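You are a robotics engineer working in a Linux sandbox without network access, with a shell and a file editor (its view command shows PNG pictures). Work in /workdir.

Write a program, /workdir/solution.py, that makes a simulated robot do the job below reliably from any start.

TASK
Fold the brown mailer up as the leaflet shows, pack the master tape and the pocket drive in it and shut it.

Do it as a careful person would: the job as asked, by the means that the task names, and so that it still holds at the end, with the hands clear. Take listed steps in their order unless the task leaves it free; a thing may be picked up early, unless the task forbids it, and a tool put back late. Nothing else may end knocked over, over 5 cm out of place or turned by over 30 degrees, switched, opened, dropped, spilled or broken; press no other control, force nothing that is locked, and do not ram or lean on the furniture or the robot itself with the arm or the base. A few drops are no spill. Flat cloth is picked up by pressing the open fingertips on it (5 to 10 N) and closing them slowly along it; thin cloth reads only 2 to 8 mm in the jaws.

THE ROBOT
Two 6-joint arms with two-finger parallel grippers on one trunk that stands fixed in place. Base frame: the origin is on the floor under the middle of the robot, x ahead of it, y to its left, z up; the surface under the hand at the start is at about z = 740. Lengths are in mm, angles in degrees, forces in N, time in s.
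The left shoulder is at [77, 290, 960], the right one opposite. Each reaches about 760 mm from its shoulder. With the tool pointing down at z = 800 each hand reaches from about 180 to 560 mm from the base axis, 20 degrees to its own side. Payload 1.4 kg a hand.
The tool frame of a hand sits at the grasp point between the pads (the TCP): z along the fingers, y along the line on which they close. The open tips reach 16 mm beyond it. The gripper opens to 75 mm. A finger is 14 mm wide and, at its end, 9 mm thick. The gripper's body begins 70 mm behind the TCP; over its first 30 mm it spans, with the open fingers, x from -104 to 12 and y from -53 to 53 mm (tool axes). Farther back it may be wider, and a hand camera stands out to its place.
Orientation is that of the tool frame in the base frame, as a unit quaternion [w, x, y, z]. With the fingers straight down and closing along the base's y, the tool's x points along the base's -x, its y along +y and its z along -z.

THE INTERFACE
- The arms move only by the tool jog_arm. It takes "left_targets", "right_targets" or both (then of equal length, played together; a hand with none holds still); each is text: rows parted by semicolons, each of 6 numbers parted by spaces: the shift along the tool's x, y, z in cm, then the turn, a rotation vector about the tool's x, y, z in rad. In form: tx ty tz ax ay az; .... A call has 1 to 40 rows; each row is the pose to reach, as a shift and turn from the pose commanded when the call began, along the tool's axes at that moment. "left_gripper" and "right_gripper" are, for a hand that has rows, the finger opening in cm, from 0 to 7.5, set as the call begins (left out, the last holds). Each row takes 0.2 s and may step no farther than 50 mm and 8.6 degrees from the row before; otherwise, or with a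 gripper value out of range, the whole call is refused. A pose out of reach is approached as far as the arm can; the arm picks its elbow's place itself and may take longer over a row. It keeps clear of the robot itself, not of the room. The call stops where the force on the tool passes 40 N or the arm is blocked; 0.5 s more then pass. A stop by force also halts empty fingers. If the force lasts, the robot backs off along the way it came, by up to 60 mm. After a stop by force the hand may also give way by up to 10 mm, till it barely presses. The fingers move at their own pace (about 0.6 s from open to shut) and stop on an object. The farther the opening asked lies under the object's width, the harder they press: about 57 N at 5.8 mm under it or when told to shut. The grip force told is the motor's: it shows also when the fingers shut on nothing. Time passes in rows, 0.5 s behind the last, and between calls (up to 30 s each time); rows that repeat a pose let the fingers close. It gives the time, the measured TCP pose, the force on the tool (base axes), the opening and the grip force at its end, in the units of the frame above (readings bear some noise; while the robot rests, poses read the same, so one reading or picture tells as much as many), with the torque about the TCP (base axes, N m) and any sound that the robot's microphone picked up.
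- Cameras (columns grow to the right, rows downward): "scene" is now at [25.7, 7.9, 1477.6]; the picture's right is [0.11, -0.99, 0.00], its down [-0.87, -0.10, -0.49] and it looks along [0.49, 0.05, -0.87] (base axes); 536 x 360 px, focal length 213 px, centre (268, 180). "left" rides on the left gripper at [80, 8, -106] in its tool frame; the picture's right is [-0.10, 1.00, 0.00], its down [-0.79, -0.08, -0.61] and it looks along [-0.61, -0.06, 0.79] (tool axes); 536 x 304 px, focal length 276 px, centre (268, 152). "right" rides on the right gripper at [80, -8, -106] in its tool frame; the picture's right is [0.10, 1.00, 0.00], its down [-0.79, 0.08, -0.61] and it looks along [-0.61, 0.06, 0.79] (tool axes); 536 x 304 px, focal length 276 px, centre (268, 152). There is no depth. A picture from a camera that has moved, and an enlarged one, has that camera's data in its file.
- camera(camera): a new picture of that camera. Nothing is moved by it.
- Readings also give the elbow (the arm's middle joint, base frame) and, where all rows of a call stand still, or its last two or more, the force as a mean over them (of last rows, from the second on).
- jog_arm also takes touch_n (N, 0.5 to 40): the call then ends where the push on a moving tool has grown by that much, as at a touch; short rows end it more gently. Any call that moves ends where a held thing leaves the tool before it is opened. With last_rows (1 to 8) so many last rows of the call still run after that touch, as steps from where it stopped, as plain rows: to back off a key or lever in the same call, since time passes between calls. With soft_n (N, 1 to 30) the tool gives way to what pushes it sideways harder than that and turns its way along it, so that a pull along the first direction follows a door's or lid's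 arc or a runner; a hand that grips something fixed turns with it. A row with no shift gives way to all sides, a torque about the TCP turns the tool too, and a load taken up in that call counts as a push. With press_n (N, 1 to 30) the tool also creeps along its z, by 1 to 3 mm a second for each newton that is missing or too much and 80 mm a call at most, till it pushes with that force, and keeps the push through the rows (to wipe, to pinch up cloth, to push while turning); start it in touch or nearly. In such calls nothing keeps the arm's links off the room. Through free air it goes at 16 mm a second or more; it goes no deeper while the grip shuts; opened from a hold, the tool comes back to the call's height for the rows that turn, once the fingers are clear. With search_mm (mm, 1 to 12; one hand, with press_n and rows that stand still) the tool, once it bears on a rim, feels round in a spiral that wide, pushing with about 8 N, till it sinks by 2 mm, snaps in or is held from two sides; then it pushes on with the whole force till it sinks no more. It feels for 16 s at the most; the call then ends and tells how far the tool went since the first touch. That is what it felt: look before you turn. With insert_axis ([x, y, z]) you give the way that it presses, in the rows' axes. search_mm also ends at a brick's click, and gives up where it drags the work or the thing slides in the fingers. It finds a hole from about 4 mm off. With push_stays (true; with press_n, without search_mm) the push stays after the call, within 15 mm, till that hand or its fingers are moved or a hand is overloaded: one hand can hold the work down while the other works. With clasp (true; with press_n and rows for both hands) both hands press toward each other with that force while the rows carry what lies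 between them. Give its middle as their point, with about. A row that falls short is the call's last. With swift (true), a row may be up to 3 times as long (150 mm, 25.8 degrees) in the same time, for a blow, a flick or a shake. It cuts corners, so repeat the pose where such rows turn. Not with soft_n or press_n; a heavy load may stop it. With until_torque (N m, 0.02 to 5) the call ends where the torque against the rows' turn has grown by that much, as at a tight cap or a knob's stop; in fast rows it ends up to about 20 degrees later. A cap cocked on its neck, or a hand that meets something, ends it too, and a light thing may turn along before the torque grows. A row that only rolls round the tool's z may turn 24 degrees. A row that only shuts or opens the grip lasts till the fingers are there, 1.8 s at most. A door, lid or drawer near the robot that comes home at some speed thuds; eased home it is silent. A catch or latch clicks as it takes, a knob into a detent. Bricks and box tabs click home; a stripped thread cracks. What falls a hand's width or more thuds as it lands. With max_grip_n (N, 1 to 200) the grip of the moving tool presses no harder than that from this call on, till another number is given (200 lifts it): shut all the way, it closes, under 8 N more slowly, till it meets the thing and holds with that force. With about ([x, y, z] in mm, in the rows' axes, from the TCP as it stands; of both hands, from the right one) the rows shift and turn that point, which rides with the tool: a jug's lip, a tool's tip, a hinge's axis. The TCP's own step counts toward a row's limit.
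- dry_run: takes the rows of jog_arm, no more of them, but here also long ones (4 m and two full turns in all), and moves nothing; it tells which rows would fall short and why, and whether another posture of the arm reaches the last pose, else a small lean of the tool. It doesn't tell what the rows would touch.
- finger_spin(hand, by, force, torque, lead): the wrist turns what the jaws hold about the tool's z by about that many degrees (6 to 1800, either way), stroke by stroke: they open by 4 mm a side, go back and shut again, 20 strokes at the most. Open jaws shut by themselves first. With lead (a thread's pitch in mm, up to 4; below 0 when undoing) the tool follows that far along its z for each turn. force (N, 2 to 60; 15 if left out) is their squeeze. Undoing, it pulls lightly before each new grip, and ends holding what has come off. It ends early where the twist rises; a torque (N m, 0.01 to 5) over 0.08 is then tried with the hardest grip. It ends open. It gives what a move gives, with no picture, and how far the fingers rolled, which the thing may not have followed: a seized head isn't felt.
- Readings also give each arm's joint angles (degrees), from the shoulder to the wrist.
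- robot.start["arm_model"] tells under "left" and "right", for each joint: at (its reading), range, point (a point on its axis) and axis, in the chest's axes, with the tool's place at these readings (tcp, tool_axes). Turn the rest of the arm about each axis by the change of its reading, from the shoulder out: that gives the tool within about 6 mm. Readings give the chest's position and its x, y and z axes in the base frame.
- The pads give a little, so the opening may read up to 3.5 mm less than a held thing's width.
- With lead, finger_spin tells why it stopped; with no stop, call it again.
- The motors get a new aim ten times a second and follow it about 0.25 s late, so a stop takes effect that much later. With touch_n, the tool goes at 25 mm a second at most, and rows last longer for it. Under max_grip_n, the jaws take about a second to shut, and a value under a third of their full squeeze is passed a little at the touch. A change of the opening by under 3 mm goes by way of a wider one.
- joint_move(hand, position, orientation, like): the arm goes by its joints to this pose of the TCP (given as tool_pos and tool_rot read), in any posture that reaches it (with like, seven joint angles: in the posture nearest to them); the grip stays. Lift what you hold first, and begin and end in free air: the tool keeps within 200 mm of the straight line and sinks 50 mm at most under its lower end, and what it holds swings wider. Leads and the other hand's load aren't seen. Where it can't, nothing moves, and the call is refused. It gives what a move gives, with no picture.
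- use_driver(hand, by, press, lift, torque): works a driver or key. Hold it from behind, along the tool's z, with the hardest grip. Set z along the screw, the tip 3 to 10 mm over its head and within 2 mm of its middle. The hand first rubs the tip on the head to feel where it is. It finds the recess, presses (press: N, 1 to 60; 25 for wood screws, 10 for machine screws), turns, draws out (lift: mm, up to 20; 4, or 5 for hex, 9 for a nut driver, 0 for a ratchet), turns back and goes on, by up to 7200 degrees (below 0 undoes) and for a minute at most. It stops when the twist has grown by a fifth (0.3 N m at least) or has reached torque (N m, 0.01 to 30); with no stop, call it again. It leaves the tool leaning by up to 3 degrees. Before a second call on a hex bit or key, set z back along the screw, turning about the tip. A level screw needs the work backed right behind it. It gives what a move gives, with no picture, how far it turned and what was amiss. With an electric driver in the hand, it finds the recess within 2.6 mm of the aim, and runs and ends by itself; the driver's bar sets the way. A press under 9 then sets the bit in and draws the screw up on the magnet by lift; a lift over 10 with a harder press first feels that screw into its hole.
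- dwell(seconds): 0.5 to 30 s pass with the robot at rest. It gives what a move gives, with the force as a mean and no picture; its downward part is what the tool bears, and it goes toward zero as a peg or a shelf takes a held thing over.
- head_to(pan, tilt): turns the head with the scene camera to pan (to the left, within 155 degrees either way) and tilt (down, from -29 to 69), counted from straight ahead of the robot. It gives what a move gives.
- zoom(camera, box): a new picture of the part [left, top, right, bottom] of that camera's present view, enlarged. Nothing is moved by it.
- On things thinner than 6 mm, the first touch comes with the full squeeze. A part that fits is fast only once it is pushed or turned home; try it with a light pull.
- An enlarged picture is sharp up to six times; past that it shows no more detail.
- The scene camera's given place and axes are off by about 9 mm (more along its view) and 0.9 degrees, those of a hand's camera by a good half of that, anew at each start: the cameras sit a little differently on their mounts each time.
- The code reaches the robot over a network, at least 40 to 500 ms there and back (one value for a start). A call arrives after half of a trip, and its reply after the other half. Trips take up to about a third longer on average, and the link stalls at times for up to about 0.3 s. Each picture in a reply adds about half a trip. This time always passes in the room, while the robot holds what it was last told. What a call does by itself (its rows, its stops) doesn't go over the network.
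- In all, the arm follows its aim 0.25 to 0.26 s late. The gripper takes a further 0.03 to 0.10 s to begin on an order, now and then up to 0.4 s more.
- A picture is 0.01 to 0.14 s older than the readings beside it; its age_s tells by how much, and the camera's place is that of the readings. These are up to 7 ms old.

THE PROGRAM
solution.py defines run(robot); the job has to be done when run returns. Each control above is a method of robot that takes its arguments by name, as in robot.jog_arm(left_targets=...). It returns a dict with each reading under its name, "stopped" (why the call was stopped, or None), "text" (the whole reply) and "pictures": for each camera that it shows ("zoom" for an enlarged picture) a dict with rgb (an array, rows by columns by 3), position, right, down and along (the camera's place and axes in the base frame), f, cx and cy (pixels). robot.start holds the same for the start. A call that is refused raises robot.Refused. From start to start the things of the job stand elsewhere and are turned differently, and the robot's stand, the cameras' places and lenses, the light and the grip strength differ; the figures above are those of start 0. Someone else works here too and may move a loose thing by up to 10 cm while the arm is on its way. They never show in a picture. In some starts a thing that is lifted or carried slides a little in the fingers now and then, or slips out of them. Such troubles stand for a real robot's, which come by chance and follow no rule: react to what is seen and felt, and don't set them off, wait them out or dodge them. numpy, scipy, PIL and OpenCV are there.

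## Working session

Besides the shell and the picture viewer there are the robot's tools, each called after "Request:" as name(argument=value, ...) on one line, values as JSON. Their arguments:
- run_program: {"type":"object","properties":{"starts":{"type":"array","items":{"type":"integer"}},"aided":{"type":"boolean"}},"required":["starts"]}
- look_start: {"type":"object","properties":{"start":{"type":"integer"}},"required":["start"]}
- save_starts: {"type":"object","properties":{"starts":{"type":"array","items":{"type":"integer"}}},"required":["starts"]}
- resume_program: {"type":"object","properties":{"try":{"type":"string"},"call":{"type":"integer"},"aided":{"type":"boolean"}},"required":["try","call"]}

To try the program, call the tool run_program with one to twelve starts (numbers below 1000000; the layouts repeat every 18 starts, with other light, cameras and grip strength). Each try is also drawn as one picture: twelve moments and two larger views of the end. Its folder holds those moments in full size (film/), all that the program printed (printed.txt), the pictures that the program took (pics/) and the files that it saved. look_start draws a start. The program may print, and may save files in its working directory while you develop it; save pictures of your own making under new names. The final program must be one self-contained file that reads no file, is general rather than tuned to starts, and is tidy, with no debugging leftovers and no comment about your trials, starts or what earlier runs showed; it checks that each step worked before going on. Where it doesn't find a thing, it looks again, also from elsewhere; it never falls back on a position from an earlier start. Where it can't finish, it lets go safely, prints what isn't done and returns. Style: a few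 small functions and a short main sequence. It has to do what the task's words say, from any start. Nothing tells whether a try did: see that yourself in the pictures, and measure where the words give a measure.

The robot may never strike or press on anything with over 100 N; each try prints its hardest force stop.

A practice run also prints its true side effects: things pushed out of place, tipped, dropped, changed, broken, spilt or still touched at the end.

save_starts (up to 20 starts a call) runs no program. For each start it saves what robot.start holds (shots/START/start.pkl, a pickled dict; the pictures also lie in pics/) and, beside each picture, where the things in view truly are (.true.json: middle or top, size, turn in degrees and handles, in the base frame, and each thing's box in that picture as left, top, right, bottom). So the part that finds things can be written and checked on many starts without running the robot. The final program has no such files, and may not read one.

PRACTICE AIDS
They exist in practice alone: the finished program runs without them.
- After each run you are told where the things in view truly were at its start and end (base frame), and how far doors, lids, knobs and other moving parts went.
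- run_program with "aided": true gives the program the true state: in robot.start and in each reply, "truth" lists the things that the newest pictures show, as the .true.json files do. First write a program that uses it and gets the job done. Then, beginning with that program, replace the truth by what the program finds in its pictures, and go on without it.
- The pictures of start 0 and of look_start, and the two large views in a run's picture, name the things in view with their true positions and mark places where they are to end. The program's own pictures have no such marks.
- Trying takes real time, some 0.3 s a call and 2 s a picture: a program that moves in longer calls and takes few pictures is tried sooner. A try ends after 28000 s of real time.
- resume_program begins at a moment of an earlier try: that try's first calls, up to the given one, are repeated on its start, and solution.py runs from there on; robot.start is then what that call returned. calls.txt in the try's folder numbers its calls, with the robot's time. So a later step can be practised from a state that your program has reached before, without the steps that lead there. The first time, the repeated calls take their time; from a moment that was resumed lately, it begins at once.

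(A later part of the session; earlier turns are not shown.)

```bash
cd /workdir; ls src dev loc; wc -l src/*; cat dev/mk.sh; cat src/a_core.py
```

```text
dev:
build.sh
e1.py
e10.py
e2.py
e3.py
e4.py
e5.py
e6.py
e7.py
e8.py
e9.py
ev.py
kin.py
log.sh
m1.py
m10.py
m11.py
m12.py
m13.py
m14.py
m15.py
m16.py
m2.py
m3.py
m4.py
m5.py
m6.py
m7.py
m8.py
m9.py
mk.sh
model.py
mot.py
names.py
pk.py
sheet.py
src047
src_v1
t1.py
t2.py
t3.py
t4.py
t5.py
t6.py
top.py
true_poses.json
v.py
v1.py
v2.py
v3.py
v4.py
v5.py
v6.py
v7.py
v8.py
v9.py
vh.py

loc:
a1.py
a2.py
a3.py
back.pkl
back1.pkl
body.pkl
c1.py
c2.py
c3.py
c4.py
clear.py
ears.pkl
earsleft.pkl
earsright.pkl
front.pkl
g1.py
g2.py
g3.py
g4.py
guard.py
h.py
held.pkl
mk_ears.py
one.pkl
packed.pkl
sim.py
square.pkl
t0.py
t1.py
t2.py
tmp.pkl
tray.pkl
tuck.pkl
two.pkl
wings.pkl

src:
a_core.py
b_model.py
c_see.py
d_table.py
m_job.py
n_step.py
o_place.py
o_things.py
p_fold.py
p_lid.py
x_dev.py
  272 src/a_core.py
   96 src/b_model.py
  160 src/c_see.py
  103 src/d_table.py
  233 src/m_job.py
   62 src/n_step.py
   85 src/o_place.py
  177 src/o_things.py
  277 src/p_fold.py
   98 src/p_lid.py
  112 src/x_dev.py
 1675 total
#!/bin/bash
# usage: dev/mk.sh main.py [RUN MARK]  (development build with truth helpers; STATE = the mark of that run)
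cd /workdir; (cat src/a_core.py src/b_model.py src/c_see.py dev/model.py src/m_job.py src/x_dev.py src/o_*.py src/p_*.py
if [ -n "$2" ]; then python3 -c "
import pickle,glob,sys
f=sorted(glob.glob('runs/$2*/marks.pkl'))[-1]; s=pickle.load(open(f,'rb'))['$3']; print('STATE =',repr(s)); print('resume',f,s[1]['calls'][1],file=sys.stderr)"; else echo "STATE = None"; fi
cat "$1") > solution.py
python3 dev/names.py
"""Fold the brown mailer, pack the master tape and the pocket drive, and shut it.

Lengths are in mm, angles in degrees and forces in N. The mailer's frame has its origin on the table
under the middle of its floor, X along its length, Y toward the lid and Z up. A side is +1 (right) or -1.
"""
import re
from contextlib import suppress

import cv2
import numpy as np
from scipy.spatial.transform import Rotation

X, Y, Z = np.eye(3)
NAME = {1: 'right', -1: 'left'}
STIFFNESS = np.array([80, 80, 80, 10, 10, 10.])  # of the joints, N m per rad
FLEX = .055  # a loaded link gives way by this share of its joint's trail, and the readings don't show it
CUBE = np.mgrid[-1:2:2, -1:2:2, -1:2:2].reshape(3, -1).T
JOINTS = [0, 1, 3, 4, 5, 6]  # the third of the seven readings is no real joint
TIP = 16.  # the fingertips lie this far beyond the TCP


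class Failed(Exception):
    """A step did not work and can't be put right."""


def vec(*values):
    return np.array(values, float)


def turn(axis, degrees=None):
    """The rotation about an axis, or the one given by a rotation vector in rad."""
    axis = np.asarray(axis, float)
    return cv2.Rodrigues(axis if degrees is None else axis * np.radians(degrees))[0]


def rotvec(R):
    return Rotation.from_matrix(R).as_rotvec()


def wrap(degrees):
    return (degrees + 180) % 360 - 180


def sin(degrees):
    return np.sin(np.radians(degrees))


def cos(degrees):
    return np.cos(np.radians(degrees))


def hand(side, out=0, near=0, roll=0):
    """A hand pointing down with its camera toward the mailer's front, then rolled (camera outward)
    and leant outward and toward the front."""
    lean = turn(np.radians([near, side * out, 0]))
    return lean @ turn(Z, side * roll) @ np.array([-Y, -X, -Z]).T


class Frame:
    """A place and a rotation."""

    def __init__(self, p=(0, 0, 0), R=np.eye(3)):
        self.p, self.R = np.array(p, float), np.array(R, float)

    def __call__(self, points):
        return np.asarray(points, float) @ self.R.T + self.p

    def __matmul__(self, other):
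        return Frame(self(other.p), self.R @ other.R)

    def inverse(self):
        return Frame(-self.R.T @ self.p, self.R.T)

    def toward(self, other, share):
        return Frame(self.p + (other.p - self.p) * share, self.R @ turn(rotvec(self.R.T @ other.R) * share))

    def gap(self, other):
        return np.linalg.norm(self.p - other.p), np.degrees(np.linalg.norm(rotvec(self.R.T @ other.R)))

    @property
    def yaw(self):
        return np.degrees(np.arctan2(self.R[1, 0], self.R[0, 0]))


class Arm:
    """One arm's kinematics. Its poses are those of the point between the fingertips."""

    def __init__(self, side, reading, model):
        self.side, self.name = side, NAME[side]
        chest = Frame(reading['chest position'], np.array(reading['chest axes']).T)
        self.at = np.radians(model['at'])[JOINTS]
        self.limits = np.radians(np.add(model['range'], (.5, -.5)))[JOINTS].T
        self.points = chest(model['point'])[JOINTS]
        axes = (np.array(model['axis']) @ chest.R.T)[JOINTS]
        self.axes = axes / np.linalg.norm(axes, axis=1)[:, None]
        tool = Rotation.from_matrix(np.array(model['tool_axes']).T).as_matrix()
        self.home = chest @ Frame(model['tcp'], tool) @ Frame(TIP * Z)
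        self.offset = np.zeros(6)  # from the joints' readings to their true angles
        self.shift = np.zeros(3)  # from where the arm is told to stand to where it does
        self.mount = Frame()  # from where the hand's camera is told to sit to where it does
        self.read(reading)
        self.settle()

    def read(self, reading):
        w, x, y, z = reading[self.name + '_tool_rot']
        self.pose = Frame(reading[self.name + '_tool_pos'], Rotation.from_quat([x, y, z, w]).as_matrix()) @ Frame(TIP * Z)
        self.q = self.solve(self.pose, np.radians(reading[self.name + '_joint angles'])[JOINTS])[0]
        self.opening = reading[self.name + '_opening']

    def settle(self):
        """Takes the present pose as what the motors were last told."""
        self.sent = self.pose
        self.aim, self.push = self.true_pose(), np.zeros(3)

    def links(self, q):
        """The pose at these joint angles, and a point and the axis of each joint."""
        link, points, axes = Frame(), [], []
        for point, axis, angle in zip(self.points, self.axes, q - self.at):
            points.append(link(point))
            axes.append(link.R @ axis)
            R = turn(axis * angle)
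            link = link @ Frame(point - R @ point, R)
        return link @ self.home, np.array(points), np.array(axes)

    def forward(self, q):
        """The pose and the Jacobian at these joint angles."""
        pose, points, axes = self.links(q)
        return pose, np.vstack([np.cross(axes, pose.p - points).T, axes.T])

    def solve(self, pose, q):
        """The joint angles near q for a pose, and by how much they miss it."""
        weight = vec(1, 1, 1, 200, 200, 200)
        for _ in range(40):
            now, J = self.forward(q)
            miss = weight * np.r_[pose.p - now.p, rotvec(pose.R @ now.R.T)]
            if np.linalg.norm(miss) < .05:
                break
            J = J * weight[:, None]
            step = np.linalg.solve(J.T @ J + 25 * np.eye(6), J.T @ miss)
            q = np.clip(q + step * min(1, .5 / np.abs(step).max()), *self.limits)
        return q, np.linalg.norm(miss)

    def loaded(self, pose, push, q):
        """What to tell the soft joints so that they push with a force at a true pose."""
        q, miss = self.solve(Frame(-self.shift) @ pose, q)
        trail = self.forward(q)[1][:3].T @ push / 1000 / STIFFNESS
        return self.links(np.clip(q - self.offset + (1 + FLEX) * trail, *self.limits))[0], q, miss

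    def trail(self):
        return self.solve(self.sent, self.q)[0] - self.q

    def force(self):
        """The force with which the fingertips push, from how far the joints trail."""
        weight = vec(1, 1, 1, 6, 6, 6)
        lever = self.forward(self.q)[1][:3].T * weight[:, None] / 1000
        return np.linalg.lstsq(lever, STIFFNESS * self.trail() * weight, rcond=None)[0]

    def true_pose(self):
        return Frame(self.shift) @ self.links(self.q + self.offset - FLEX * self.trail())[0]

    def fingers(self):
        """Points whose hulls cover the fingers and the palm."""
        pose = self.true_pose()
        corners = (7, -6, 8), (7, 8, 8), (-12, -6, 6), (-12, 8, 6), (16, -6, -75), (16, 32, -75), (-70, -6, -60), (-70, 32, -60)
        return [pose([(x, side * (self.opening / 2 + y), z) for x, y, z in corners]) for side in NAME] \
            + [pose((-45, 0, -88) + CUBE * (60, 75, 12))]

    def parts(self):
        """Points whose hulls cover the whole arm."""
        pose, joints = self.true_pose(), self.links(self.q + self.offset)[1] + self.shift
        rods = [(joints[1], joints[2], 48), (joints[2], joints[3], 40), (joints[3], joints[4], 48),
                (joints[4], pose((-44, 0, -120)), 36), (pose((0, 0, -135)), pose((85, 0, -128)), 18)]
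        return self.fingers() + [np.r_[a + CUBE * radius, b + CUBE * radius] for a, b, radius in rods]


def at(point, R, push=(0, 0, 0)):
    """A waypoint: where the fingertips go, how the hand stands and with what force it pushes."""
    return Frame(point, R), np.array(push, float)


class Hands:
    """Moves both arms along waypoints."""

    def __init__(self, robot):
        self.robot = robot
        self.arm = {side: Arm(side, robot.start, robot.start['arm_model'][name]) for side, name in NAME.items()}
        self.clicks = 0
        self.lost = True  # whether the motors' aim may differ from what they were last told

    def note(self, reply):
        if 'left_tool_pos' in reply:
            for arm in self.arm.values():
                arm.read(reply)
        self.clicks += 'click' in reply['text']
        return reply

    def plan(self, arm, way, frame, speed):
        """Rows (told pose, meant pose, force) through the waypoints."""
        rows, q, last, last_push, told = [], arm.q, arm.aim, arm.push, arm.sent
        for pose, push in way:
            pose, push = frame @ pose, frame.R @ push
            shift, angle = last.gap(pose)
            count = max(shift / (speed / 5), angle / 6.5, np.linalg.norm(push - last_push) / 5, .1)
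            for share in np.linspace(0, 1, int(np.ceil(count)) + 1)[1:]:
                meant, force = last.toward(pose, share), last_push + (push - last_push) * share
                before, (target, q, miss) = q, arm.loaded(meant, force, q)
                self.check(arm, q, miss)
                shift, angle = told.gap(target)
                parts = int(max(shift / 42, angle / 8, np.abs(q - before).max() / .16)) + 1
                rows += [(told.toward(target, (i + 1) / parts), meant, force) for i in range(parts)]
                told = target
            last, last_push = pose, push
        return rows

    def check(self, arm, q, miss):
        if miss > 60:
            raise Failed('a pose is out of reach of the %s hand' % arm.name)

    def move(self, ways, frame=Frame(), speed=100, grip=None, **options):
        """Takes the hands through their waypoints together."""
        rows = {side: self.plan(self.arm[side], way, frame, speed) for side, way in ways.items()}
        count = max(len(r) for r in rows.values())
        rows = {side: [r[i * len(r) // count] for i in range(count)] for side, r in rows.items()}
        for first in range(0, count, 40):
            call = dict(options)
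            for side in rows:
                arm = self.arm[side]
                steps = [(arm.sent @ Frame(-TIP * Z)).inverse() @ row[0] @ Frame(-TIP * Z) for row in rows[side][first:first + 40]]
                call[arm.name + '_targets'] = '; '.join('%.3f %.3f %.3f %.5f %.5f %.5f' % (*s.p / 10, *rotvec(s.R)) for s in steps)
                if grip is not None:
                    call[arm.name + '_gripper'] = float(np.clip(grip, 0, 75)) / 10
            reply = self.note(self.robot.jog_arm(**call))
            short = max(map(float, re.findall(r'short by ([\d.]+) mm', reply['text'])), default=0)
            self.lost |= short > 0
            for side in rows:
                arm = self.arm[side]
                arm.sent, arm.aim, arm.push = rows[side][first:first + 40][-1]
            if reply['stopped']:
                return self.go_on(reply['stopped'], {side: own[first:] for side, own in rows.items()}, speed)
            if short > 15:
                raise Failed('a move fell short')

    def go_on(self, why, rows, speed):
        """After a stop both arms go slack. A move that stopped only because card slid from the fingers is taken up again."""
        ways = {side: [(arm.aim, arm.push)] for side, arm in self.arm.items()}
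        for arm in self.arm.values():
            arm.settle()
        self.lost = True
        row = re.search(r'row (\d+).*left the tool', why)
        if not row:
            raise Failed('a move was stopped')
        self.move({**ways, **{side: [r[1:] for r in own[int(row[1]) - 1:]] for side, own in rows.items()}}, speed=speed)

    def grip(self, side, opening, force=200):
        """Opens or shuts the fingers while the hand stands still, and gives the opening that they come to."""
        reply = self.note(self.robot.jog_arm(**{NAME[side] + '_targets': '0 0 0 0 0 0', NAME[side] + '_gripper': opening / 10}, max_grip_n=force))
        if reply['stopped']:
            self.go_on(reply['stopped'], {}, 100)
        return self.arm[side].opening

    def dwell(self, seconds):
        self.note(self.robot.dwell(seconds=seconds))

    def recover(self):
        """Tells both arms anew where to be, in the base frame. They must be in free air."""
        for arm in self.arm.values() if self.lost else ():
            tcp = arm.sent @ Frame(-TIP * Z)
            x, y, z, w = Rotation.from_matrix(tcp.R).as_quat().tolist()
            like = np.insert(np.degrees(arm.q), 2, 0).tolist()
            with suppress(self.robot.Refused):
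                self.note(self.robot.joint_move(hand=arm.name, position=tcp.p.tolist(), orientation=[w, x, y, z], like=like))
        self.lost = False
```

```bash
cd /workdir; cat src/b_model.py src/c_see.py
```

```text
def flip(points, sx=1, sy=1):
    return [(x * sx, y * sy) for x, y in points]


def whole(half):
    return half + flip(half, -1)[::-1]


def blank():
    """Each panel of the mailer: its parent, a point of its crease, the crease's axis and its flat outline."""
    ear = [(80, 55), (123, 55), (127, 59), (127, 94), (102, 109), (80, 110.4)]
    wing = [(72, 115), (79, 116), (90, 120.5), (99, 126.5), (107, 134), (116, 145), (124, 157), (124, 187.5), (72, 205.5)]
    notch = [(11 * cos(a), 11 * sin(a) - 112.3) for a in (0, 30, 60, 90)]
    panels = {'floor': (None, (0, 0), X, whole([(80, -51.5), (83.3, -51.5), (83.3, 51.5), (80, 51.5)])),
              'front wall': ('floor', (0, -51.5), -X, whole([(80, -51.5), (80, -112.3)] + notch)),
              'back wall': ('floor', (0, 51.5), X, whole([(80, 51.5), (80, 112.3)])),
              'lid': ('back wall', (0, 112.3), X, whole([(72, 112.3), (72, 212.3)])),
              'tuck flap': ('lid', (0, 212.3), X, whole([(67.5, 212.3), (67.5, 251), (65.5, 259), (60, 265), (52, 267)]))}
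    for side, name in NAME.items():
        for part, parent, outline in (
                ('front ear', 'front wall', flip(ear, 1, -1)), ('back ear', 'back wall', ear), ('lid wing', 'lid', wing),
                ('outer wall', 'floor', [(83.3, -51.5), (89, -53), (144.3, -53), (144.3, 53), (89, 53), (83.3, 51.5)]),
                ('wall top', name + ' outer wall', [(144.3, -49), (151.1, -49), (151.1, 49), (144.3, 49)]),
                ('inner wall', name + ' wall top', [(151.1, -49), (209.5, -45.5), (209.5, 45.5), (151.1, 49)])):
            panels[name + ' ' + part] = (parent, (side * outline[0][0], 0), -side * Y, flip(outline, side))
    return panels


PANELS = blank()
SLOTS = [flip([(74, -11), (78.5, -11), (78.5, 11), (74, 11)], side) for side in NAME]
GRID = vec(220, 120)  # the flat blank is drawn in half millimetres from this far left and in front of the origin


def draw_blank():
    labels = np.full((800, 880), -1, np.int16)
    for label, outline in [*enumerate(p[3] for p in PANELS.values()), *((-1, slot) for slot in SLOTS)]:
        cv2.fillPoly(labels, [np.int32((outline + GRID) * 32)], label, shift=4)
    return labels


LABELS = draw_blank()


def panel_at(flat):
    """The number of the panel at each point of the flat blank, or -1."""
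    u, v = np.clip(np.nan_to_num((flat[..., :2] + GRID) * 2 + .5), 0, (879, 799)).astype(int).T
    return LABELS[v, u].T


def along_outline(outline, step):
    """Points along an outline, with their outward normals."""
    outline = np.array(outline, float)
    outline = outline if cv2.contourArea(np.float32(outline), True) > 0 else outline[::-1]
    for a, b in zip(outline, np.roll(outline, -1, axis=0)):
        length = np.linalg.norm(b - a)
        count = round(length / step)
        for i in range(count):
            yield vec(*(a + (b - a) * (i + .5) / count), 0), vec(b[1] - a[1], a[0] - b[0], 0) / length


def panel_edges():
    """Points round the panels: their panels, places, outward normals and the panels beyond them (-1 at a cut edge)."""
    edges = [(i, p, n, panel_at(p + 1.2 * n)) for i, panel in enumerate(PANELS.values()) for p, n in along_outline(panel[3], 4)]
    edges += [(0, p, -n, -1) for slot in SLOTS for p, n in along_outline(slot, 2.2)]
    return [np.array(column) for column in zip(*edges)]


EDGE_PANEL, EDGE_POINT, EDGE_NORMAL, EDGE_BEYOND = panel_edges()
CUT = EDGE_BEYOND < 0


def panel_frames(angle):
    """For each panel, the frame that takes its flat middle plane to its place in the folded mailer."""
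    frames = {None: Frame(1.5 * Z)}
    for name, (parent, point, axis, _) in PANELS.items():
        R, point = turn(axis, angle.get(name, 0)), vec(*point, 0)
        frames[name] = frames[parent] @ Frame(point - R @ point, R)
    return {name: frames[name] for name in PANELS}


def corners(angle):
    return np.concatenate([frame(np.insert(PANELS[name][3], 2, 0, axis=1)) for name, frame in panel_frames(angle).items()])


def hidden(points, eye, frames):
    """Which of the points a panel hides from the eye."""
    behind = np.zeros(len(points), bool)
    for label, frame in enumerate(frames):
        start, end = frame.inverse()(eye), frame.inverse()(points)
        for height in (-1.2, 1.2):
            share = (start[2] - height) / (start[2] - end[:, 2] + 1e-9)
            behind |= (share > 0) & (share < 1) & (panel_at(start + share[:, None] * (end - start)) == label) \
                & ((1 - share) * np.linalg.norm(end - start, axis=1) > 1.5)
    return behind


class Picture:
    """A camera's picture and the camera's place as it is told."""

    def __init__(self, data):
        self.rgb = np.float32(data['rgb'])
        axes = np.array([data['right'], data['down'], data['along']], float).T
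        self.camera = Frame(data['position'], Rotation.from_matrix(axes).as_matrix())
        self.f, self.centre = data['f'], vec(data['cx'], data['cy']) - .5
        self.free = np.ones(self.rgb.shape[:2], np.float32)  # 0 where the robot is in the way
        self.slopes = {}
        self.brown = np.log((self.rgb[..., 0] + 10) / (self.rgb[..., 2] + 10))  # low on the table, highest on upright card
        self.light = np.log(self.rgb.mean(axis=2) + 10)

    def project(self, points):
        """The pixels of points that are given in the camera's frame."""
        return self.centre + self.f * points[..., :2] / np.maximum(points[..., 2:], 10)

    def seen(self, frames):
        return [self.camera.inverse() @ frame for frame in frames]

    def block(self, hulls):
        """Marks what lies behind these parts of the robot as hidden."""
        for points in map(self.camera.inverse(), hulls):
            if points[:, 2].min() > 15:
                cv2.fillConvexPoly(self.free, cv2.convexHull(np.int32(self.project(points))), 0)

    def on_plane(self, pixels, height):
        """Where the rays through these pixels meet a level plane."""
        rays = np.insert((pixels - self.centre) / self.f, 2, 1, axis=-1) @ self.camera.R.T
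        return self.camera.p + rays * (height - self.camera.p[2]) / rays[..., 2:]

    def contrast(self, pixels, normals, blur):
        """How strongly the card's brown, or else its brightness, falls off at the pixels, along the normals."""
        if blur not in self.slopes:
            smooth = cv2.GaussianBlur(np.dstack([self.brown, .3 * self.light]), (0, 0), blur)
            self.slopes[blur] = [cv2.Sobel(smooth, -1, *order) * self.free[..., None] * blur / 3.2 for order in ((1, 0), (0, 1))]
        dx, dy = (sample(slope, pixels) for slope in self.slopes[blur])
        across, along = -dx * normals[..., :1] - dy * normals[..., 1:], dx * normals[..., 1:] - dy * normals[..., :1]
        return np.tanh(np.maximum(across - .7 * np.abs(along), 0).max(axis=-1) / .25)


def sample(image, pixels):
    flat = np.float32(pixels).reshape(len(pixels), -1, 2)
    return cv2.remap(image, flat, None, cv2.INTER_LINEAR).reshape(pixels.shape[:-1] + image.shape[2:])


def nudge(values):
    """The frame for a shift in mm and a turn in degrees."""
    return Frame(values[:3], turn(np.radians(values[3:6])))


class Edges:
    """The points on the mailer's edges that a camera should see. The frames take the panels into the camera's frame."""

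    def __init__(self, picture, frames):
        self.picture = picture
        eyes = np.array([frame.inverse().p for frame in frames])[EDGE_PANEL] - EDGE_POINT
        face, rim = 1.5 * np.sign(eyes[:, 2:]) * Z, CUT & ((eyes * EDGE_NORMAL).sum(axis=1) > 0)
        self.panel, self.point = EDGE_PANEL, EDGE_POINT + np.where(rim[:, None], -face, face)
        points = self.place(frames)
        pixels = picture.project(points)
        along, out = (picture.project(self.place(frames, step)) - pixels for step in (np.cross(EDGE_NORMAL, Z), EDGE_NORMAL))
        self.normal = along[:, ::-1] * (1, -1) / (np.linalg.norm(along, axis=1)[:, None] + 1e-9)
        self.normal *= np.sign((self.normal * out).sum(axis=1))[:, None]
        axes = np.array([picture.camera.R @ frame.R[:, 2] for frame in frames])
        own, other = axes[EDGE_PANEL], axes[EDGE_BEYOND]
        outline = (other * (points @ picture.camera.R.T)).sum(axis=1) * face[:, 2] > 0
        crease = ((own * other).sum(axis=1) < .8) & (outline | (np.abs(own[:, 2]) < np.abs(other[:, 2]) - .3))
        self.keep((CUT | crease) & (points[:, 2] > 40) & (sample(picture.free, pixels) > .5) & ~hidden(points, np.zeros(3), frames)
                  & (np.linalg.norm(along, axis=1) * points[:, 2] > .35 * picture.f))

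    def keep(self, chosen):
        self.panel, self.point, self.normal = self.panel[chosen], self.point[chosen], self.normal[chosen]

    def place(self, frames, step=0):
        R, p = np.array([f.R for f in frames]), np.array([f.p for f in frames])
        return np.einsum('nij,nj->ni', R[self.panel], self.point + step) + p[self.panel]

    def pixels(self, frames):
        return self.picture.project(self.place(frames))

    def score(self, frames, shifts, blur):
        """For each point and each shift of it in the picture, how well it lies on an edge."""
        return self.picture.contrast(self.pixels(frames)[:, None] + shifts, self.normal[:, None], blur)

    def match(self, frames, reach):
        """Looks for the edges in the picture, across their run."""
        steps = np.linspace(-reach, reach, 49)
        score = self.score(frames, steps[:, None] * self.normal[:, None], max(.8, reach / 8))
        best = (score * (1 - .4 * (steps / reach) ** 2)).argmax(axis=1)
        self.found = self.pixels(frames) + steps[best, None] * self.normal
        self.weight = score[np.arange(len(best)), best] * (np.abs(steps[best]) < reach)

    def misses(self, frames):
        return ((self.pixels(frames) - self.found) * self.normal).sum(axis=1) * self.weight


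def adjust(misses, values, spread, tolerance, trust=None):
    """Robust least squares, where each value is thought to lie within its spread of zero."""
    for _ in range(5):
        miss = misses(values)
        J = np.array([(misses(values + step) - miss) / .01 for step in np.eye(len(values)) * .01]).T
        weight = .3 / (1 + (miss / tolerance) ** 2) ** 2 / (trust or tolerance) ** 2
        values = values - np.linalg.solve(J.T * weight @ J + np.diag(spread ** -2.), J.T * weight @ miss + values / spread ** 2)
    return values


def fit(picture, frames_for, values, spread, reaches):
    """Changes the values till the model lies on the picture's edges. Gives them, and the edges."""
    for reach in reaches:
        edges = Edges(picture, frames_for(values))
        if len(edges.panel) < 20:
            raise Failed('the mailer is out of sight')
        edges.match(frames_for(values), reach)
        values = adjust(lambda v: edges.misses(frames_for(v)), values, spread, reach / 3)
    return values, edges


def aim_camera(picture, frames, reach=44):
    """The turn of the camera, in degrees, that roughly lays the model on the picture."""
    shifts = np.mgrid[-reach:reach + 1:2, -reach:reach + 1:2].reshape(2, -1).T
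    best = (-1, None)
    for roll in range(-6, 7, 2):
        rolled = [Frame(R=turn(Z, roll)) @ frame for frame in frames]
        score = Edges(picture, rolled).score(rolled, shifts, 3).sum(axis=0)
        u, v = np.degrees(shifts[score.argmax()] / picture.f) * .85
        best = max(best, (score.max(), (-v, u, roll)))
    return best[1]


def find_blank(picture, table):
    """The frame of the flat blank, from a search of the whole table."""
    grid = np.mgrid[50:800:4, -450:550:4].transpose(1, 2, 0)
    pixels = picture.project(picture.camera.inverse()(np.insert(grid, 2, table + 3, axis=2)))
    smooth = cv2.GaussianBlur(sample(picture.brown, pixels), (0, 0), 1.2)
    free = cv2.erode(sample(picture.free, pixels), np.ones((5, 5)))
    slope = np.array([cv2.Sobel(smooth, -1, *order) * free for order in ((0, 1), (1, 0))])
    slope /= np.linalg.norm(slope, axis=0) + .2
    best = (-np.inf,)
    for yaw in range(0, 360, 3):
        kernel = np.zeros((2, 141, 141), np.float32)
        rows, columns, _ = np.int32(EDGE_POINT[CUT] @ turn(Z, yaw).T / 4 + 70.5).T
        for axis in (0, 1):
            np.add.at(kernel[axis], (rows, columns), -EDGE_NORMAL[CUT] @ turn(Z, yaw)[axis])
        score = sum(cv2.filter2D(slope[axis], -1, kernel[axis], borderType=cv2.BORDER_CONSTANT) for axis in (0, 1))
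        best = max(best, (score.max(), *grid.reshape(-1, 2)[score.argmax()], yaw))
    return Frame((*best[1:3], table), turn(Z, best[3]))


def find_fingertips(pictures, guesses):
    """The pixels of the fingertips: the top of what is dark in all the pictures, near each guess."""
    bright = np.max([p.rgb.sum(axis=2) / np.median(p.rgb.sum(axis=2)) for p in pictures], axis=0)
    tips = []
    for u, v in np.int32(guesses) - 28:
        window = cv2.resize(bright[v:v + 56, u:u + 56], None, fx=4, fy=4)
        rows, columns = np.nonzero(window < np.percentile(window, (3, 70)).mean())
        tips.append((u + (columns[rows <= rows.min() + 6].mean() + .5) / 4 - .5, v + rows.min() / 4 - .5))
    return np.array(tips)
```

```bash
cd /workdir; cat src/d_table.py src/m_job.py src/n_step.py
```

```text
ITEMS = {'master tape': vec(80, 58, 17), 'pocket drive': vec(88, 46, 16)}
LOOKS = {'master tape': ((165, 45, 35), (0, -8), (39, 20)), 'pocket drive': ((52, 80, 130), (10, 0), (26, 12))}
GREY, CREAM = (100, 93, 82), (195, 168, 140)  # the table and the labels; LOOKS gives each body's colour and its label's middle and half size
CELL = 5  # of the table's map
SQUARE = vec(1, 1, 1, -1, -1, -1, -1, 1).reshape(4, 2)


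def shades(rgb):
    """How far colours are redder than brown and bluer than grey, and how bright they are."""
    red, green, blue = np.log(np.float32(rgb) + 10).transpose(2, 0, 1)
    return np.dstack([np.maximum(red - green - .25, 0), np.maximum(blue - red, 0), green * .7])


def from_above(picture, image, middle, reach, step):
    """A view of a level square from above: its points, and the image at them."""
    points = middle + np.insert(np.mgrid[-reach:reach + 1:step, -reach:reach + 1:step], 2, 0, axis=0).T
    return points, sample(image, picture.project(picture.camera.inverse()(points)))


def item_pattern(name, yaw, foot, labelled):
    """An item as it looks from above, a pixel to the mm. Its lower face shows beside its top, shifted by foot."""
    colour, middle, half = LOOKS[name]
    image, R = np.full((116, 116, 3), GREY, np.uint8), turn(Z, yaw)[:2, :2].T
    top = SQUARE * (ITEMS[name][:2] / 2 - 1) @ R + 57.5
    cv2.fillConvexPoly(image, cv2.convexHull(np.int32(np.r_[top, top + foot] * 16)), colour, shift=4)
    if labelled:
        cv2.fillConvexPoly(image, np.int32(((SQUARE * half + middle) @ R + 57.5) * 16), CREAM, shift=4)
    return image


def match_item(picture, name, middle, reach, step, yaws, labelled):
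    """How well an item's top fits at the best place within reach of a point, that place and its yaw."""
    size, eye = 116 // step, picture.camera.p - middle
    image = np.dstack([cv2.GaussianBlur(picture.rgb, (0, 0), .4 * step * picture.f / np.linalg.norm(eye)), picture.free])
    points, view = from_above(picture, image, middle, reach + 58, step)
    view, seen = shades(view[..., :3]), view[..., 3] > .5
    view[~seen] = np.median(view[seen], axis=0) if seen.any() else 0
    disc = np.float32(np.hypot(*np.mgrid[:size, :size] - (size - 1) / 2) < size / 2)[..., None]

    def total(image, kernel):
        return cv2.matchTemplate(image, kernel, cv2.TM_CCORR)
    variance = total((view ** 2).sum(axis=2), disc) - sum(total(view[..., i], disc) ** 2 for i in range(3)) / disc.sum()
    best = (-1,)
    for yaw in yaws:
        pattern = shades(cv2.resize(item_pattern(name, yaw, eye[:2] / eye[2] * ITEMS[name][2], labelled), (size, size), interpolation=cv2.INTER_AREA))
        pattern = (pattern - (pattern * disc).sum(axis=(0, 1)) / disc.sum()) * disc
        power = (pattern ** 2).sum()
        score = total(view, pattern) / np.sqrt(power * np.maximum(variance, power / 4))
        row, column = np.unravel_index(score.argmax(), score.shape)
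        best = max(best, (score.max(), *points[row, column] + vec(1, 1, 0) * (size - 1) * step / 2, yaw))
    return best[0], vec(*best[1:4]), best[4]


def find_item(picture, name, near, reach, labelled=True):
    """How well an item fits within reach of a point under it, and the frame under its middle."""
    _, top, yaw = match_item(picture, name, near + ITEMS[name] * Z, reach, 4, range(0, 360, 10), labelled)
    score, top, yaw = match_item(picture, name, top, 6, 1, yaw + np.arange(-12, 13, 1.5), labelled)
    return score, Frame(top - ITEMS[name] * Z, turn(Z, yaw))


def depth(mask):
    """How far each cell of a map lies inside a region; below zero outside it."""
    inside, outside = (cv2.distanceTransform(np.uint8(cells), cv2.DIST_L2, 5) for cells in (mask, ~mask))
    return CELL * (inside - outside)


class Table:
    """A map of the table. It is the even grey surface round the flat blank."""

    def __init__(self, picture, blank):
        layers = np.dstack([picture.brown, picture.light, picture.free])
        self.points, view = from_above(picture, layers, vec(450, 0, blank.p[2]), 700, CELL)
        brown, light = (cv2.GaussianBlur(view[..., i], (0, 0), 1) for i in (0, 1))
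        seen, from_card = depth(view[..., 2] > .5) > 15, -depth(panel_at(blank.inverse()(self.points)) >= 0)
        even = seen & (np.hypot(*np.gradient(light)) < .04) & (from_card > 10)
        rim = even & (from_card < 50)
        even &= brown < np.median(brown[rim]) + .2
        patches = cv2.connectedComponents(cv2.morphologyEx(np.uint8(even), cv2.MORPH_OPEN, np.ones((3, 3))))[1]
        bare = np.isin(patches, patches[rim & (patches > 0) & (np.abs(light - np.median(light[rim])) < .3)])
        top = cv2.fillConvexPoly(np.zeros(bare.shape, np.uint8), cv2.convexHull(cv2.findNonZero(np.uint8(bare))), 1) > 0
        self.edge = depth(top) + CELL
        self.taken = (depth(~top | seen & ~bare & (from_card > 25)) > CELL) & (np.linalg.norm(self.points[..., :2], axis=2) > 480)

    def forget(self, point, radius):
        self.taken &= np.linalg.norm((self.points - point)[..., :2], axis=2) > radius

    def read(self, layer, points):
        return sample(layer, (points - self.points[0, 0])[..., :2] / CELL)

    def inside(self, points):
        """How far points lie inside the table's edges."""
        return self.read(self.edge, points)

    def clear(self, points):
        """How far points lie from the walls and from what stands at the back of the table."""
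        return self.read(-depth(self.taken), points)

    def crop(self, picture):
        """Marks all but the table as hidden in a picture."""
        pixels = np.indices(picture.free.shape[::-1]).T
        picture.free *= self.inside(picture.on_plane(pixels, self.points[0, 0, 2] + 10)) > -12


SHOULDER_PLATE = vec(20, 0, 850) + CUBE * (160, 400, 3)


class Job:
    """The robot, and what it knows of the mailer."""

    def __init__(self, robot):
        self.robot = robot
        self.hands = Hands(robot)
        self.box = Frame((380, 0, 740), turn(Z, -90))
        self.angle = dict.fromkeys(list(PANELS)[1:], 0.)
        self.items = {}  # the frame under the middle of each item
        self.table = None
        self.gripping = set()  # the hands that grip the mailer
        self.scene = None  # the latest whole picture of the scene camera
        self.scene_mount = Frame()  # from where that camera is told to sit to where it does
        self.views = {side: [] for side in NAME}  # the hands' views of the flat blank

    def go(self, side, *way, **options):
        return self.hands.move({side: way}, self.box, **options)

    def both(self, ways, **options):
        return self.hands.move(ways, self.box, **options)

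    def now(self, side):
        return self.box.inverse() @ self.hands.arm[side].true_pose()

    def scene_picture(self, around=None):
        """A picture of the whole scene, or one enlarged to show these points."""
        if around is None:
            picture = self.scene = Picture(self.hands.note(self.robot.camera(camera='scene'))['pictures']['scene'])
        else:
            pixels, size = self.scene.project(self.scene.camera.inverse()(around)), vec(536, 360)
            half = size * np.clip(((pixels.max(axis=0) - pixels.min(axis=0)) / size).max(), 1 / 6, 1) / 2
            middle = np.clip((pixels.max(axis=0) + pixels.min(axis=0)) / 2, half, size - half)
            reply = self.robot.zoom(camera='scene', box=np.r_[middle - half, middle + half].tolist())
            picture = Picture(self.hands.note(reply)['pictures']['zoom'])
        picture.camera = picture.camera @ self.scene_mount
        picture.block([SHOULDER_PLATE, *self.hands.arm[1].parts(), *self.hands.arm[-1].parts()])
        return picture

    def hand_picture(self, side):
        arm = self.hands.arm[side]
        picture = Picture(self.hands.note(self.robot.camera(camera=arm.name))['pictures'][arm.name])
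        picture.camera = arm.true_pose() @ arm.pose.inverse() @ picture.camera @ arm.mount
        picture.block(arm.fingers() + self.hands.arm[-side].parts())
        return picture

    def panels(self, box=None, angle=None):
        return [(box or self.box) @ frame for frame in panel_frames(angle or self.angle).values()]

    def close_up(self, margin=25, changes=({},)):
        """An enlarged picture of the mailer, wide enough for it with each of these changes of its angles."""
        points = np.concatenate([self.box(corners({**self.angle, **change})) for change in changes])
        return self.scene_picture((points[:, None] + CUBE * (margin, margin, 0)).reshape(-1, 3))


def shifted(box, values):
    """The mailer's frame after a slide and a turn on the table."""
    return box @ Frame((values[0], values[1], 0), turn(Z, values[2]))


def look_for_blank(job):
    """Finds the flat blank anywhere on the table, and gives the close-up of it."""
    job.box = find_blank(job.scene_picture(), job.box.p[2])
    picture = job.close_up()
    values, edges = fit(picture, lambda v: picture.seen(job.panels(shifted(job.box, v))), np.zeros(3), vec(20, 20, 5), (14, 8, 4, 2))
    job.box = shifted(job.box, values)
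    if (edges.weight > .25).mean() < .4:
        raise Failed('the flat mailer is not to be seen')
    return picture


VIEWS = [((40, -20, 130), 15, 0, 0), ((20, 0, 80), 35, 0, 0), ((40, -20, 90), 25, 0, 75), ((70, -60, 90), 0, 25, 30), ((90, -70, 80), 0, -12, -15)]


def view_blank(job, side):
    """Notes where a hand's camera truly is, by its picture of the flat blank."""
    arm, picture = job.hands.arm[side], job.hand_picture(side)
    frames = picture.seen(job.panels())
    try:
        values = vec(0, 0, 0, *aim_camera(picture, frames))
        values, edges = fit(picture, lambda v: [nudge(v) @ f for f in frames], values, vec(15, 15, 15, 5, 5, 5), (20, 14, 10, 6, 3, 2))
    except Failed:
        return
    told = arm.true_pose().inverse() @ picture.camera @ arm.mount.inverse()
    found = (edges.weight > .25)
    say('view', side, len(found), found.mean().round(2), values)
    if found.sum() > 70 and found.mean() > .55:
        job.views[side].append((picture, arm.q - FLEX * arm.trail(), told, job.box.inverse() @ picture.camera @ nudge(values).inverse()))


def calibrate(job):
    """Finds the errors of both arms' joints and of all three cameras' mounts from the views of the blank."""
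    apex = vec(4.7, 39.9, 0) * [(1, 1, 1), (1, -1, 1)]
    tips = {}
    for side, views in job.views.items():
        if len(views) < 3:
            raise Failed('the %s hand does not see the mailer' % NAME[side])
        picture, _, told, _ = views[0]
        tips[side] = find_fingertips([view[0] for view in views], picture.project(told.inverse()(apex)))

    def misses(values):
        box, rows = shifted(Frame(values[3] * Z) @ job.box, values), []
        for side, own in zip(NAME, values[4:].reshape(2, -1)):
            offset, mount, shift = np.split(own, (6, 12))
            for picture, q, told, seen in job.views[side]:
                hand_by_eye = box @ seen @ (told @ nudge(mount)).inverse()
                gap = (Frame(shift) @ job.hands.arm[side].links(q + np.radians(offset))[0]).inverse() @ hand_by_eye
                rows += [gap.p, 3 * np.degrees(rotvec(gap.R))]
            rows += list(2 * (picture.project((told @ nudge(mount)).inverse()(apex)) - tips[side]))
        return np.concatenate(rows)

    values, spread = np.zeros(34), np.r_[15, 15, 1.5, 2, [.6, .5, .6, 3, 2, 2, 4, 4, 6, .35, .35, .35, 12, 12, 5] * 2]
    for tolerance in (30, 8, 3):
        values = adjust(misses, values, spread, tolerance, .6)
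    say('calibrated', values, 'rms', np.sqrt(np.mean(misses(values) ** 2)).round(2))
    for side, own in zip(NAME, values[4:].reshape(2, -1)):
        arm = job.hands.arm[side]
        arm.offset, arm.mount, arm.shift = np.radians(own[:6]), nudge(own[6:12]), own[12:]
        arm.aim = arm.true_pose()
    return shifted(Frame(values[3] * Z) @ job.box, values)


def learn_errors(job):
    """Shows the flat blank to both hands' cameras, and sets the arms and the scene camera right by it."""
    before = job.box
    stand = Frame(np.clip(job.box(MIDDLE), (320, -60, 0), (400, 110, 2000)), turn(Z, -90))
    job.views = {side: [] for side in NAME}
    for side in NAME:
        for point, *stance in VIEWS:
            job.hands.move({side: [at(vec(*point) * (side, 1, 1), hand(side, *stance))] * 3}, stand, speed=200, grip=75)
            view_blank(job, side)
        make_way(job, side)
    make_way(job, *NAME, high=True)
    picture = look_for_blank(job)
    if before.gap(job.box)[0] > 3:
        raise Failed('the flat mailer does not lie still')
    frames, true_box = picture.seen(job.panels()), calibrate(job)
    edges = Edges(picture, frames)
    edges.match(frames, 2)
    job.box = true_box
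    frames = picture.seen(job.panels())
    values = np.zeros(6)
    for tolerance in (30, 5, 1):
        values = adjust(lambda v: edges.misses([nudge(v) @ f for f in frames]), values, vec(7, 7, 10, .7, .7, .7), tolerance)
    job.scene_mount = job.scene_mount @ nudge(values).inverse()
    say('scene', values)


def make_way(job, *sides, high=False):
    """Takes hands out of the scene camera's sight of the mailer, or high up, of the whole table."""
    ways = {side: [at((side * 275, -30, 330), hand(side, 0, 50, 15)) if high else at((side * 270, -70, 190), hand(side, 20, 0, 30))] for side in sides}
    job.hands.move(ways, Frame((380, 0, job.box.p[2]), turn(Z, -90)), speed=220)
    job.hands.recover()


def survey(job):
    """Finds the blank, learns the errors of the arms and cameras, and maps the table."""
    for pan, tilt in (0, 62), (0, 60), (8, 56), (-8, 66):
        job.hands.note(job.robot.head_to(pan=pan, tilt=tilt))
        try:
            make_way(job, *NAME, high=True)
            look_for_blank(job)
            make_way(job, *NAME)
            learn_errors(job)
            job.table = Table(job.scene_picture(), job.box)
            return
        except Failed as failure:
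            report(job, 'FAILED %s' % failure)
            trouble = failure
    raise trouble


def family(names):
    """The numbers of these panels and of all that hang on them."""
    names = set(names)
    for name, panel in PANELS.items():
        if panel[0] in names:
            names.add(name)
    return [i for i, name in enumerate(PANELS) if name in names]


def search_place(job, picture, unsure, reach):
    """Slides and turns the model on the table till the panels whose angles are known lie on the picture."""
    slides = np.mgrid[-reach:reach + 1:4, -reach:reach + 1:4].reshape(2, -1).T
    best = (-1,)
    for yaw in np.arange(-(reach // 8), reach // 8 + 1) * 3:
        frames = [picture.seen(job.panels(shifted(job.box, (*slide, yaw)))) for slide in ((0, 0), (1, 0), (0, 1))]
        edges = Edges(picture, frames[0])
        edges.keep(~np.isin(edges.panel, family(unsure)))
        drift = np.stack([edges.pixels(f) - edges.pixels(frames[0]) for f in frames[1:]], axis=1)
        score = edges.score(frames[0], slides @ drift, 2.5).sum(axis=0)
        best = max(best, (score.max(), *slides[score.argmax()], yaw))
    job.box = shifted(job.box, best[1:])


def search_angle(job, picture, name, angles, unsure):
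    """Tries the angles for one crease and keeps the one that suits the picture best."""
    names = name, name.replace('wall top', 'inner wall')  # the creases on both sides of a wall's narrow top bend together

    def merit(angle):
        frames = picture.seen(job.panels(angle={**job.angle, **dict.fromkeys(names, angle)}))
        edges = Edges(picture, frames)
        edges.keep(~np.isin(edges.panel, family(unsure)))
        return (edges.score(frames, np.linspace(-2, 2, 3)[:, None] * edges.normal[:, None], 1.2).max(axis=1) - .5).sum()
    job.angle.update(dict.fromkeys(names, max(angles, key=merit)))


def look(job, unsure=None, reach=24):
    """Measures the mailer's place and all its angles. Unsure gives a range for those that may have changed much."""
    unsure = unsure or {}
    picture = job.close_up(reach + 20, [{name: ends[i] for name, ends in unsure.items()} for i in (0, 1)])
    measure(job, picture, unsure, reach)
    looked(job, picture)
    if job.fit < .7 and reach < 100:
        look(job, unsure, 112)


def measure(job, picture, unsure, reach):
    search_place(job, picture, unsure, reach)
    for i, (name, (low, high)) in enumerate(unsure.items()):
        search_angle(job, picture, name, np.arange(low, high + 1, 2 if name == 'back wall' else 4), list(unsure)[i + 1:])
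    names, start = list(job.angle), vec(*job.angle.values())

    def frames_for(values):
        return picture.seen(job.panels(shifted(job.box, values), dict(zip(names, start + values[3:]))))
    spread = np.r_[4, 4, 2, np.where(np.abs(start) > 3, 5., 1.5)]
    values, edges = fit(picture, frames_for, np.zeros(len(spread)), spread, (8, 5, 3))
    job.box, job.angle = shifted(job.box, values), dict(zip(names, start + values[3:]))
    job.fit = (edges.weight > .25).mean()


def hold(job, side, point, R, push=(0, 0, -18)):
    """Presses shut fingertips on the card."""
    point = vec(*point, 5)
    job.go(side, at(point + 85 * Z, R), at(point + 14 * Z, R), speed=220, grip=0)
    job.go(side, at(point - 4 * Z, R), speed=60)
    job.go(side, at(job.now(side).p, R, push))


def grip_panel(job, side, name, point, R, force, angle=91):
    """Grips a panel that stands about upright, sets its wall to an angle and presses the mailer on the table by it."""
    upright = Frame(point, R)
    now = panel_frames(job.angle)[name] @ panel_frames({'front wall': angle, 'back wall': angle})[name].inverse() @ upright
    rolled = R @ turn(rotvec(R.T @ now.R) * (.3, 1, 1))  # the arm can't follow the whole slant of the lid
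    job.go(side, at(now(-95 * Z), rolled), speed=220, grip=56)
    job.go(side, at(now.p, rolled), speed=100)
    job.gripping.add(side)
    if not 1 < job.hands.grip(side, 0) < 8:
        raise Failed('the fingers missed the ' + name)
    job.go(side, at(upright.p + (job.now(side).p - now.p) * (1, 0, 1), R, -force * Z / 2), speed=50)
    job.go(side, at(job.now(side).p, R, -force * Z))
    job.angle[name.replace('lid', 'back wall')] = angle - 1


def grip_front(job, side, x=48, out=30, force=16):
    grip_panel(job, side, 'front wall', (side * x, -51, 35), hand(side, out, -1, 90), force)


def lift_off(job, *sides, height=110):
    """Takes the load off the hands, lets go and draws them back along the fingers."""
    for side in job.gripping & set(sides):
        job.go(side, at(job.now(side).p, job.now(side).R))
        job.hands.grip(side, 45)
        job.gripping.remove(side)
        job.go(side, at(job.now(side)(-70 * Z), job.now(side).R), speed=150)
    now = {side: job.now(side) for side in sides}
    job.both({side: [at(pose.p, pose.R), at(pose(-max(0, height - pose.p[2]) * Z), pose.R)] for side, pose in now.items()}, speed=200)


def withdraw(job):
    """Lets go and takes both hands clear, even if a move is stopped on the way."""
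    for _ in range(3):
        with suppress(Failed):
            lift_off(job, *NAME)
            return make_way(job, *NAME)
    raise Failed('the hands are caught')


def attempt(job, what, step, done, unsure=None, tries=5):
    """Repeats a step till a new picture shows that it has worked. Unsure names the angles that it changes, with their ranges."""
    for _ in range(tries):
        if done():
            return
        try:
            step(job)
        except Failed as trouble:
            report(job, 'FAILED %s' % trouble, '', 1, -1)
        withdraw(job)
        look(job, unsure)
    if not done():
        raise Failed('could not ' + what)
```

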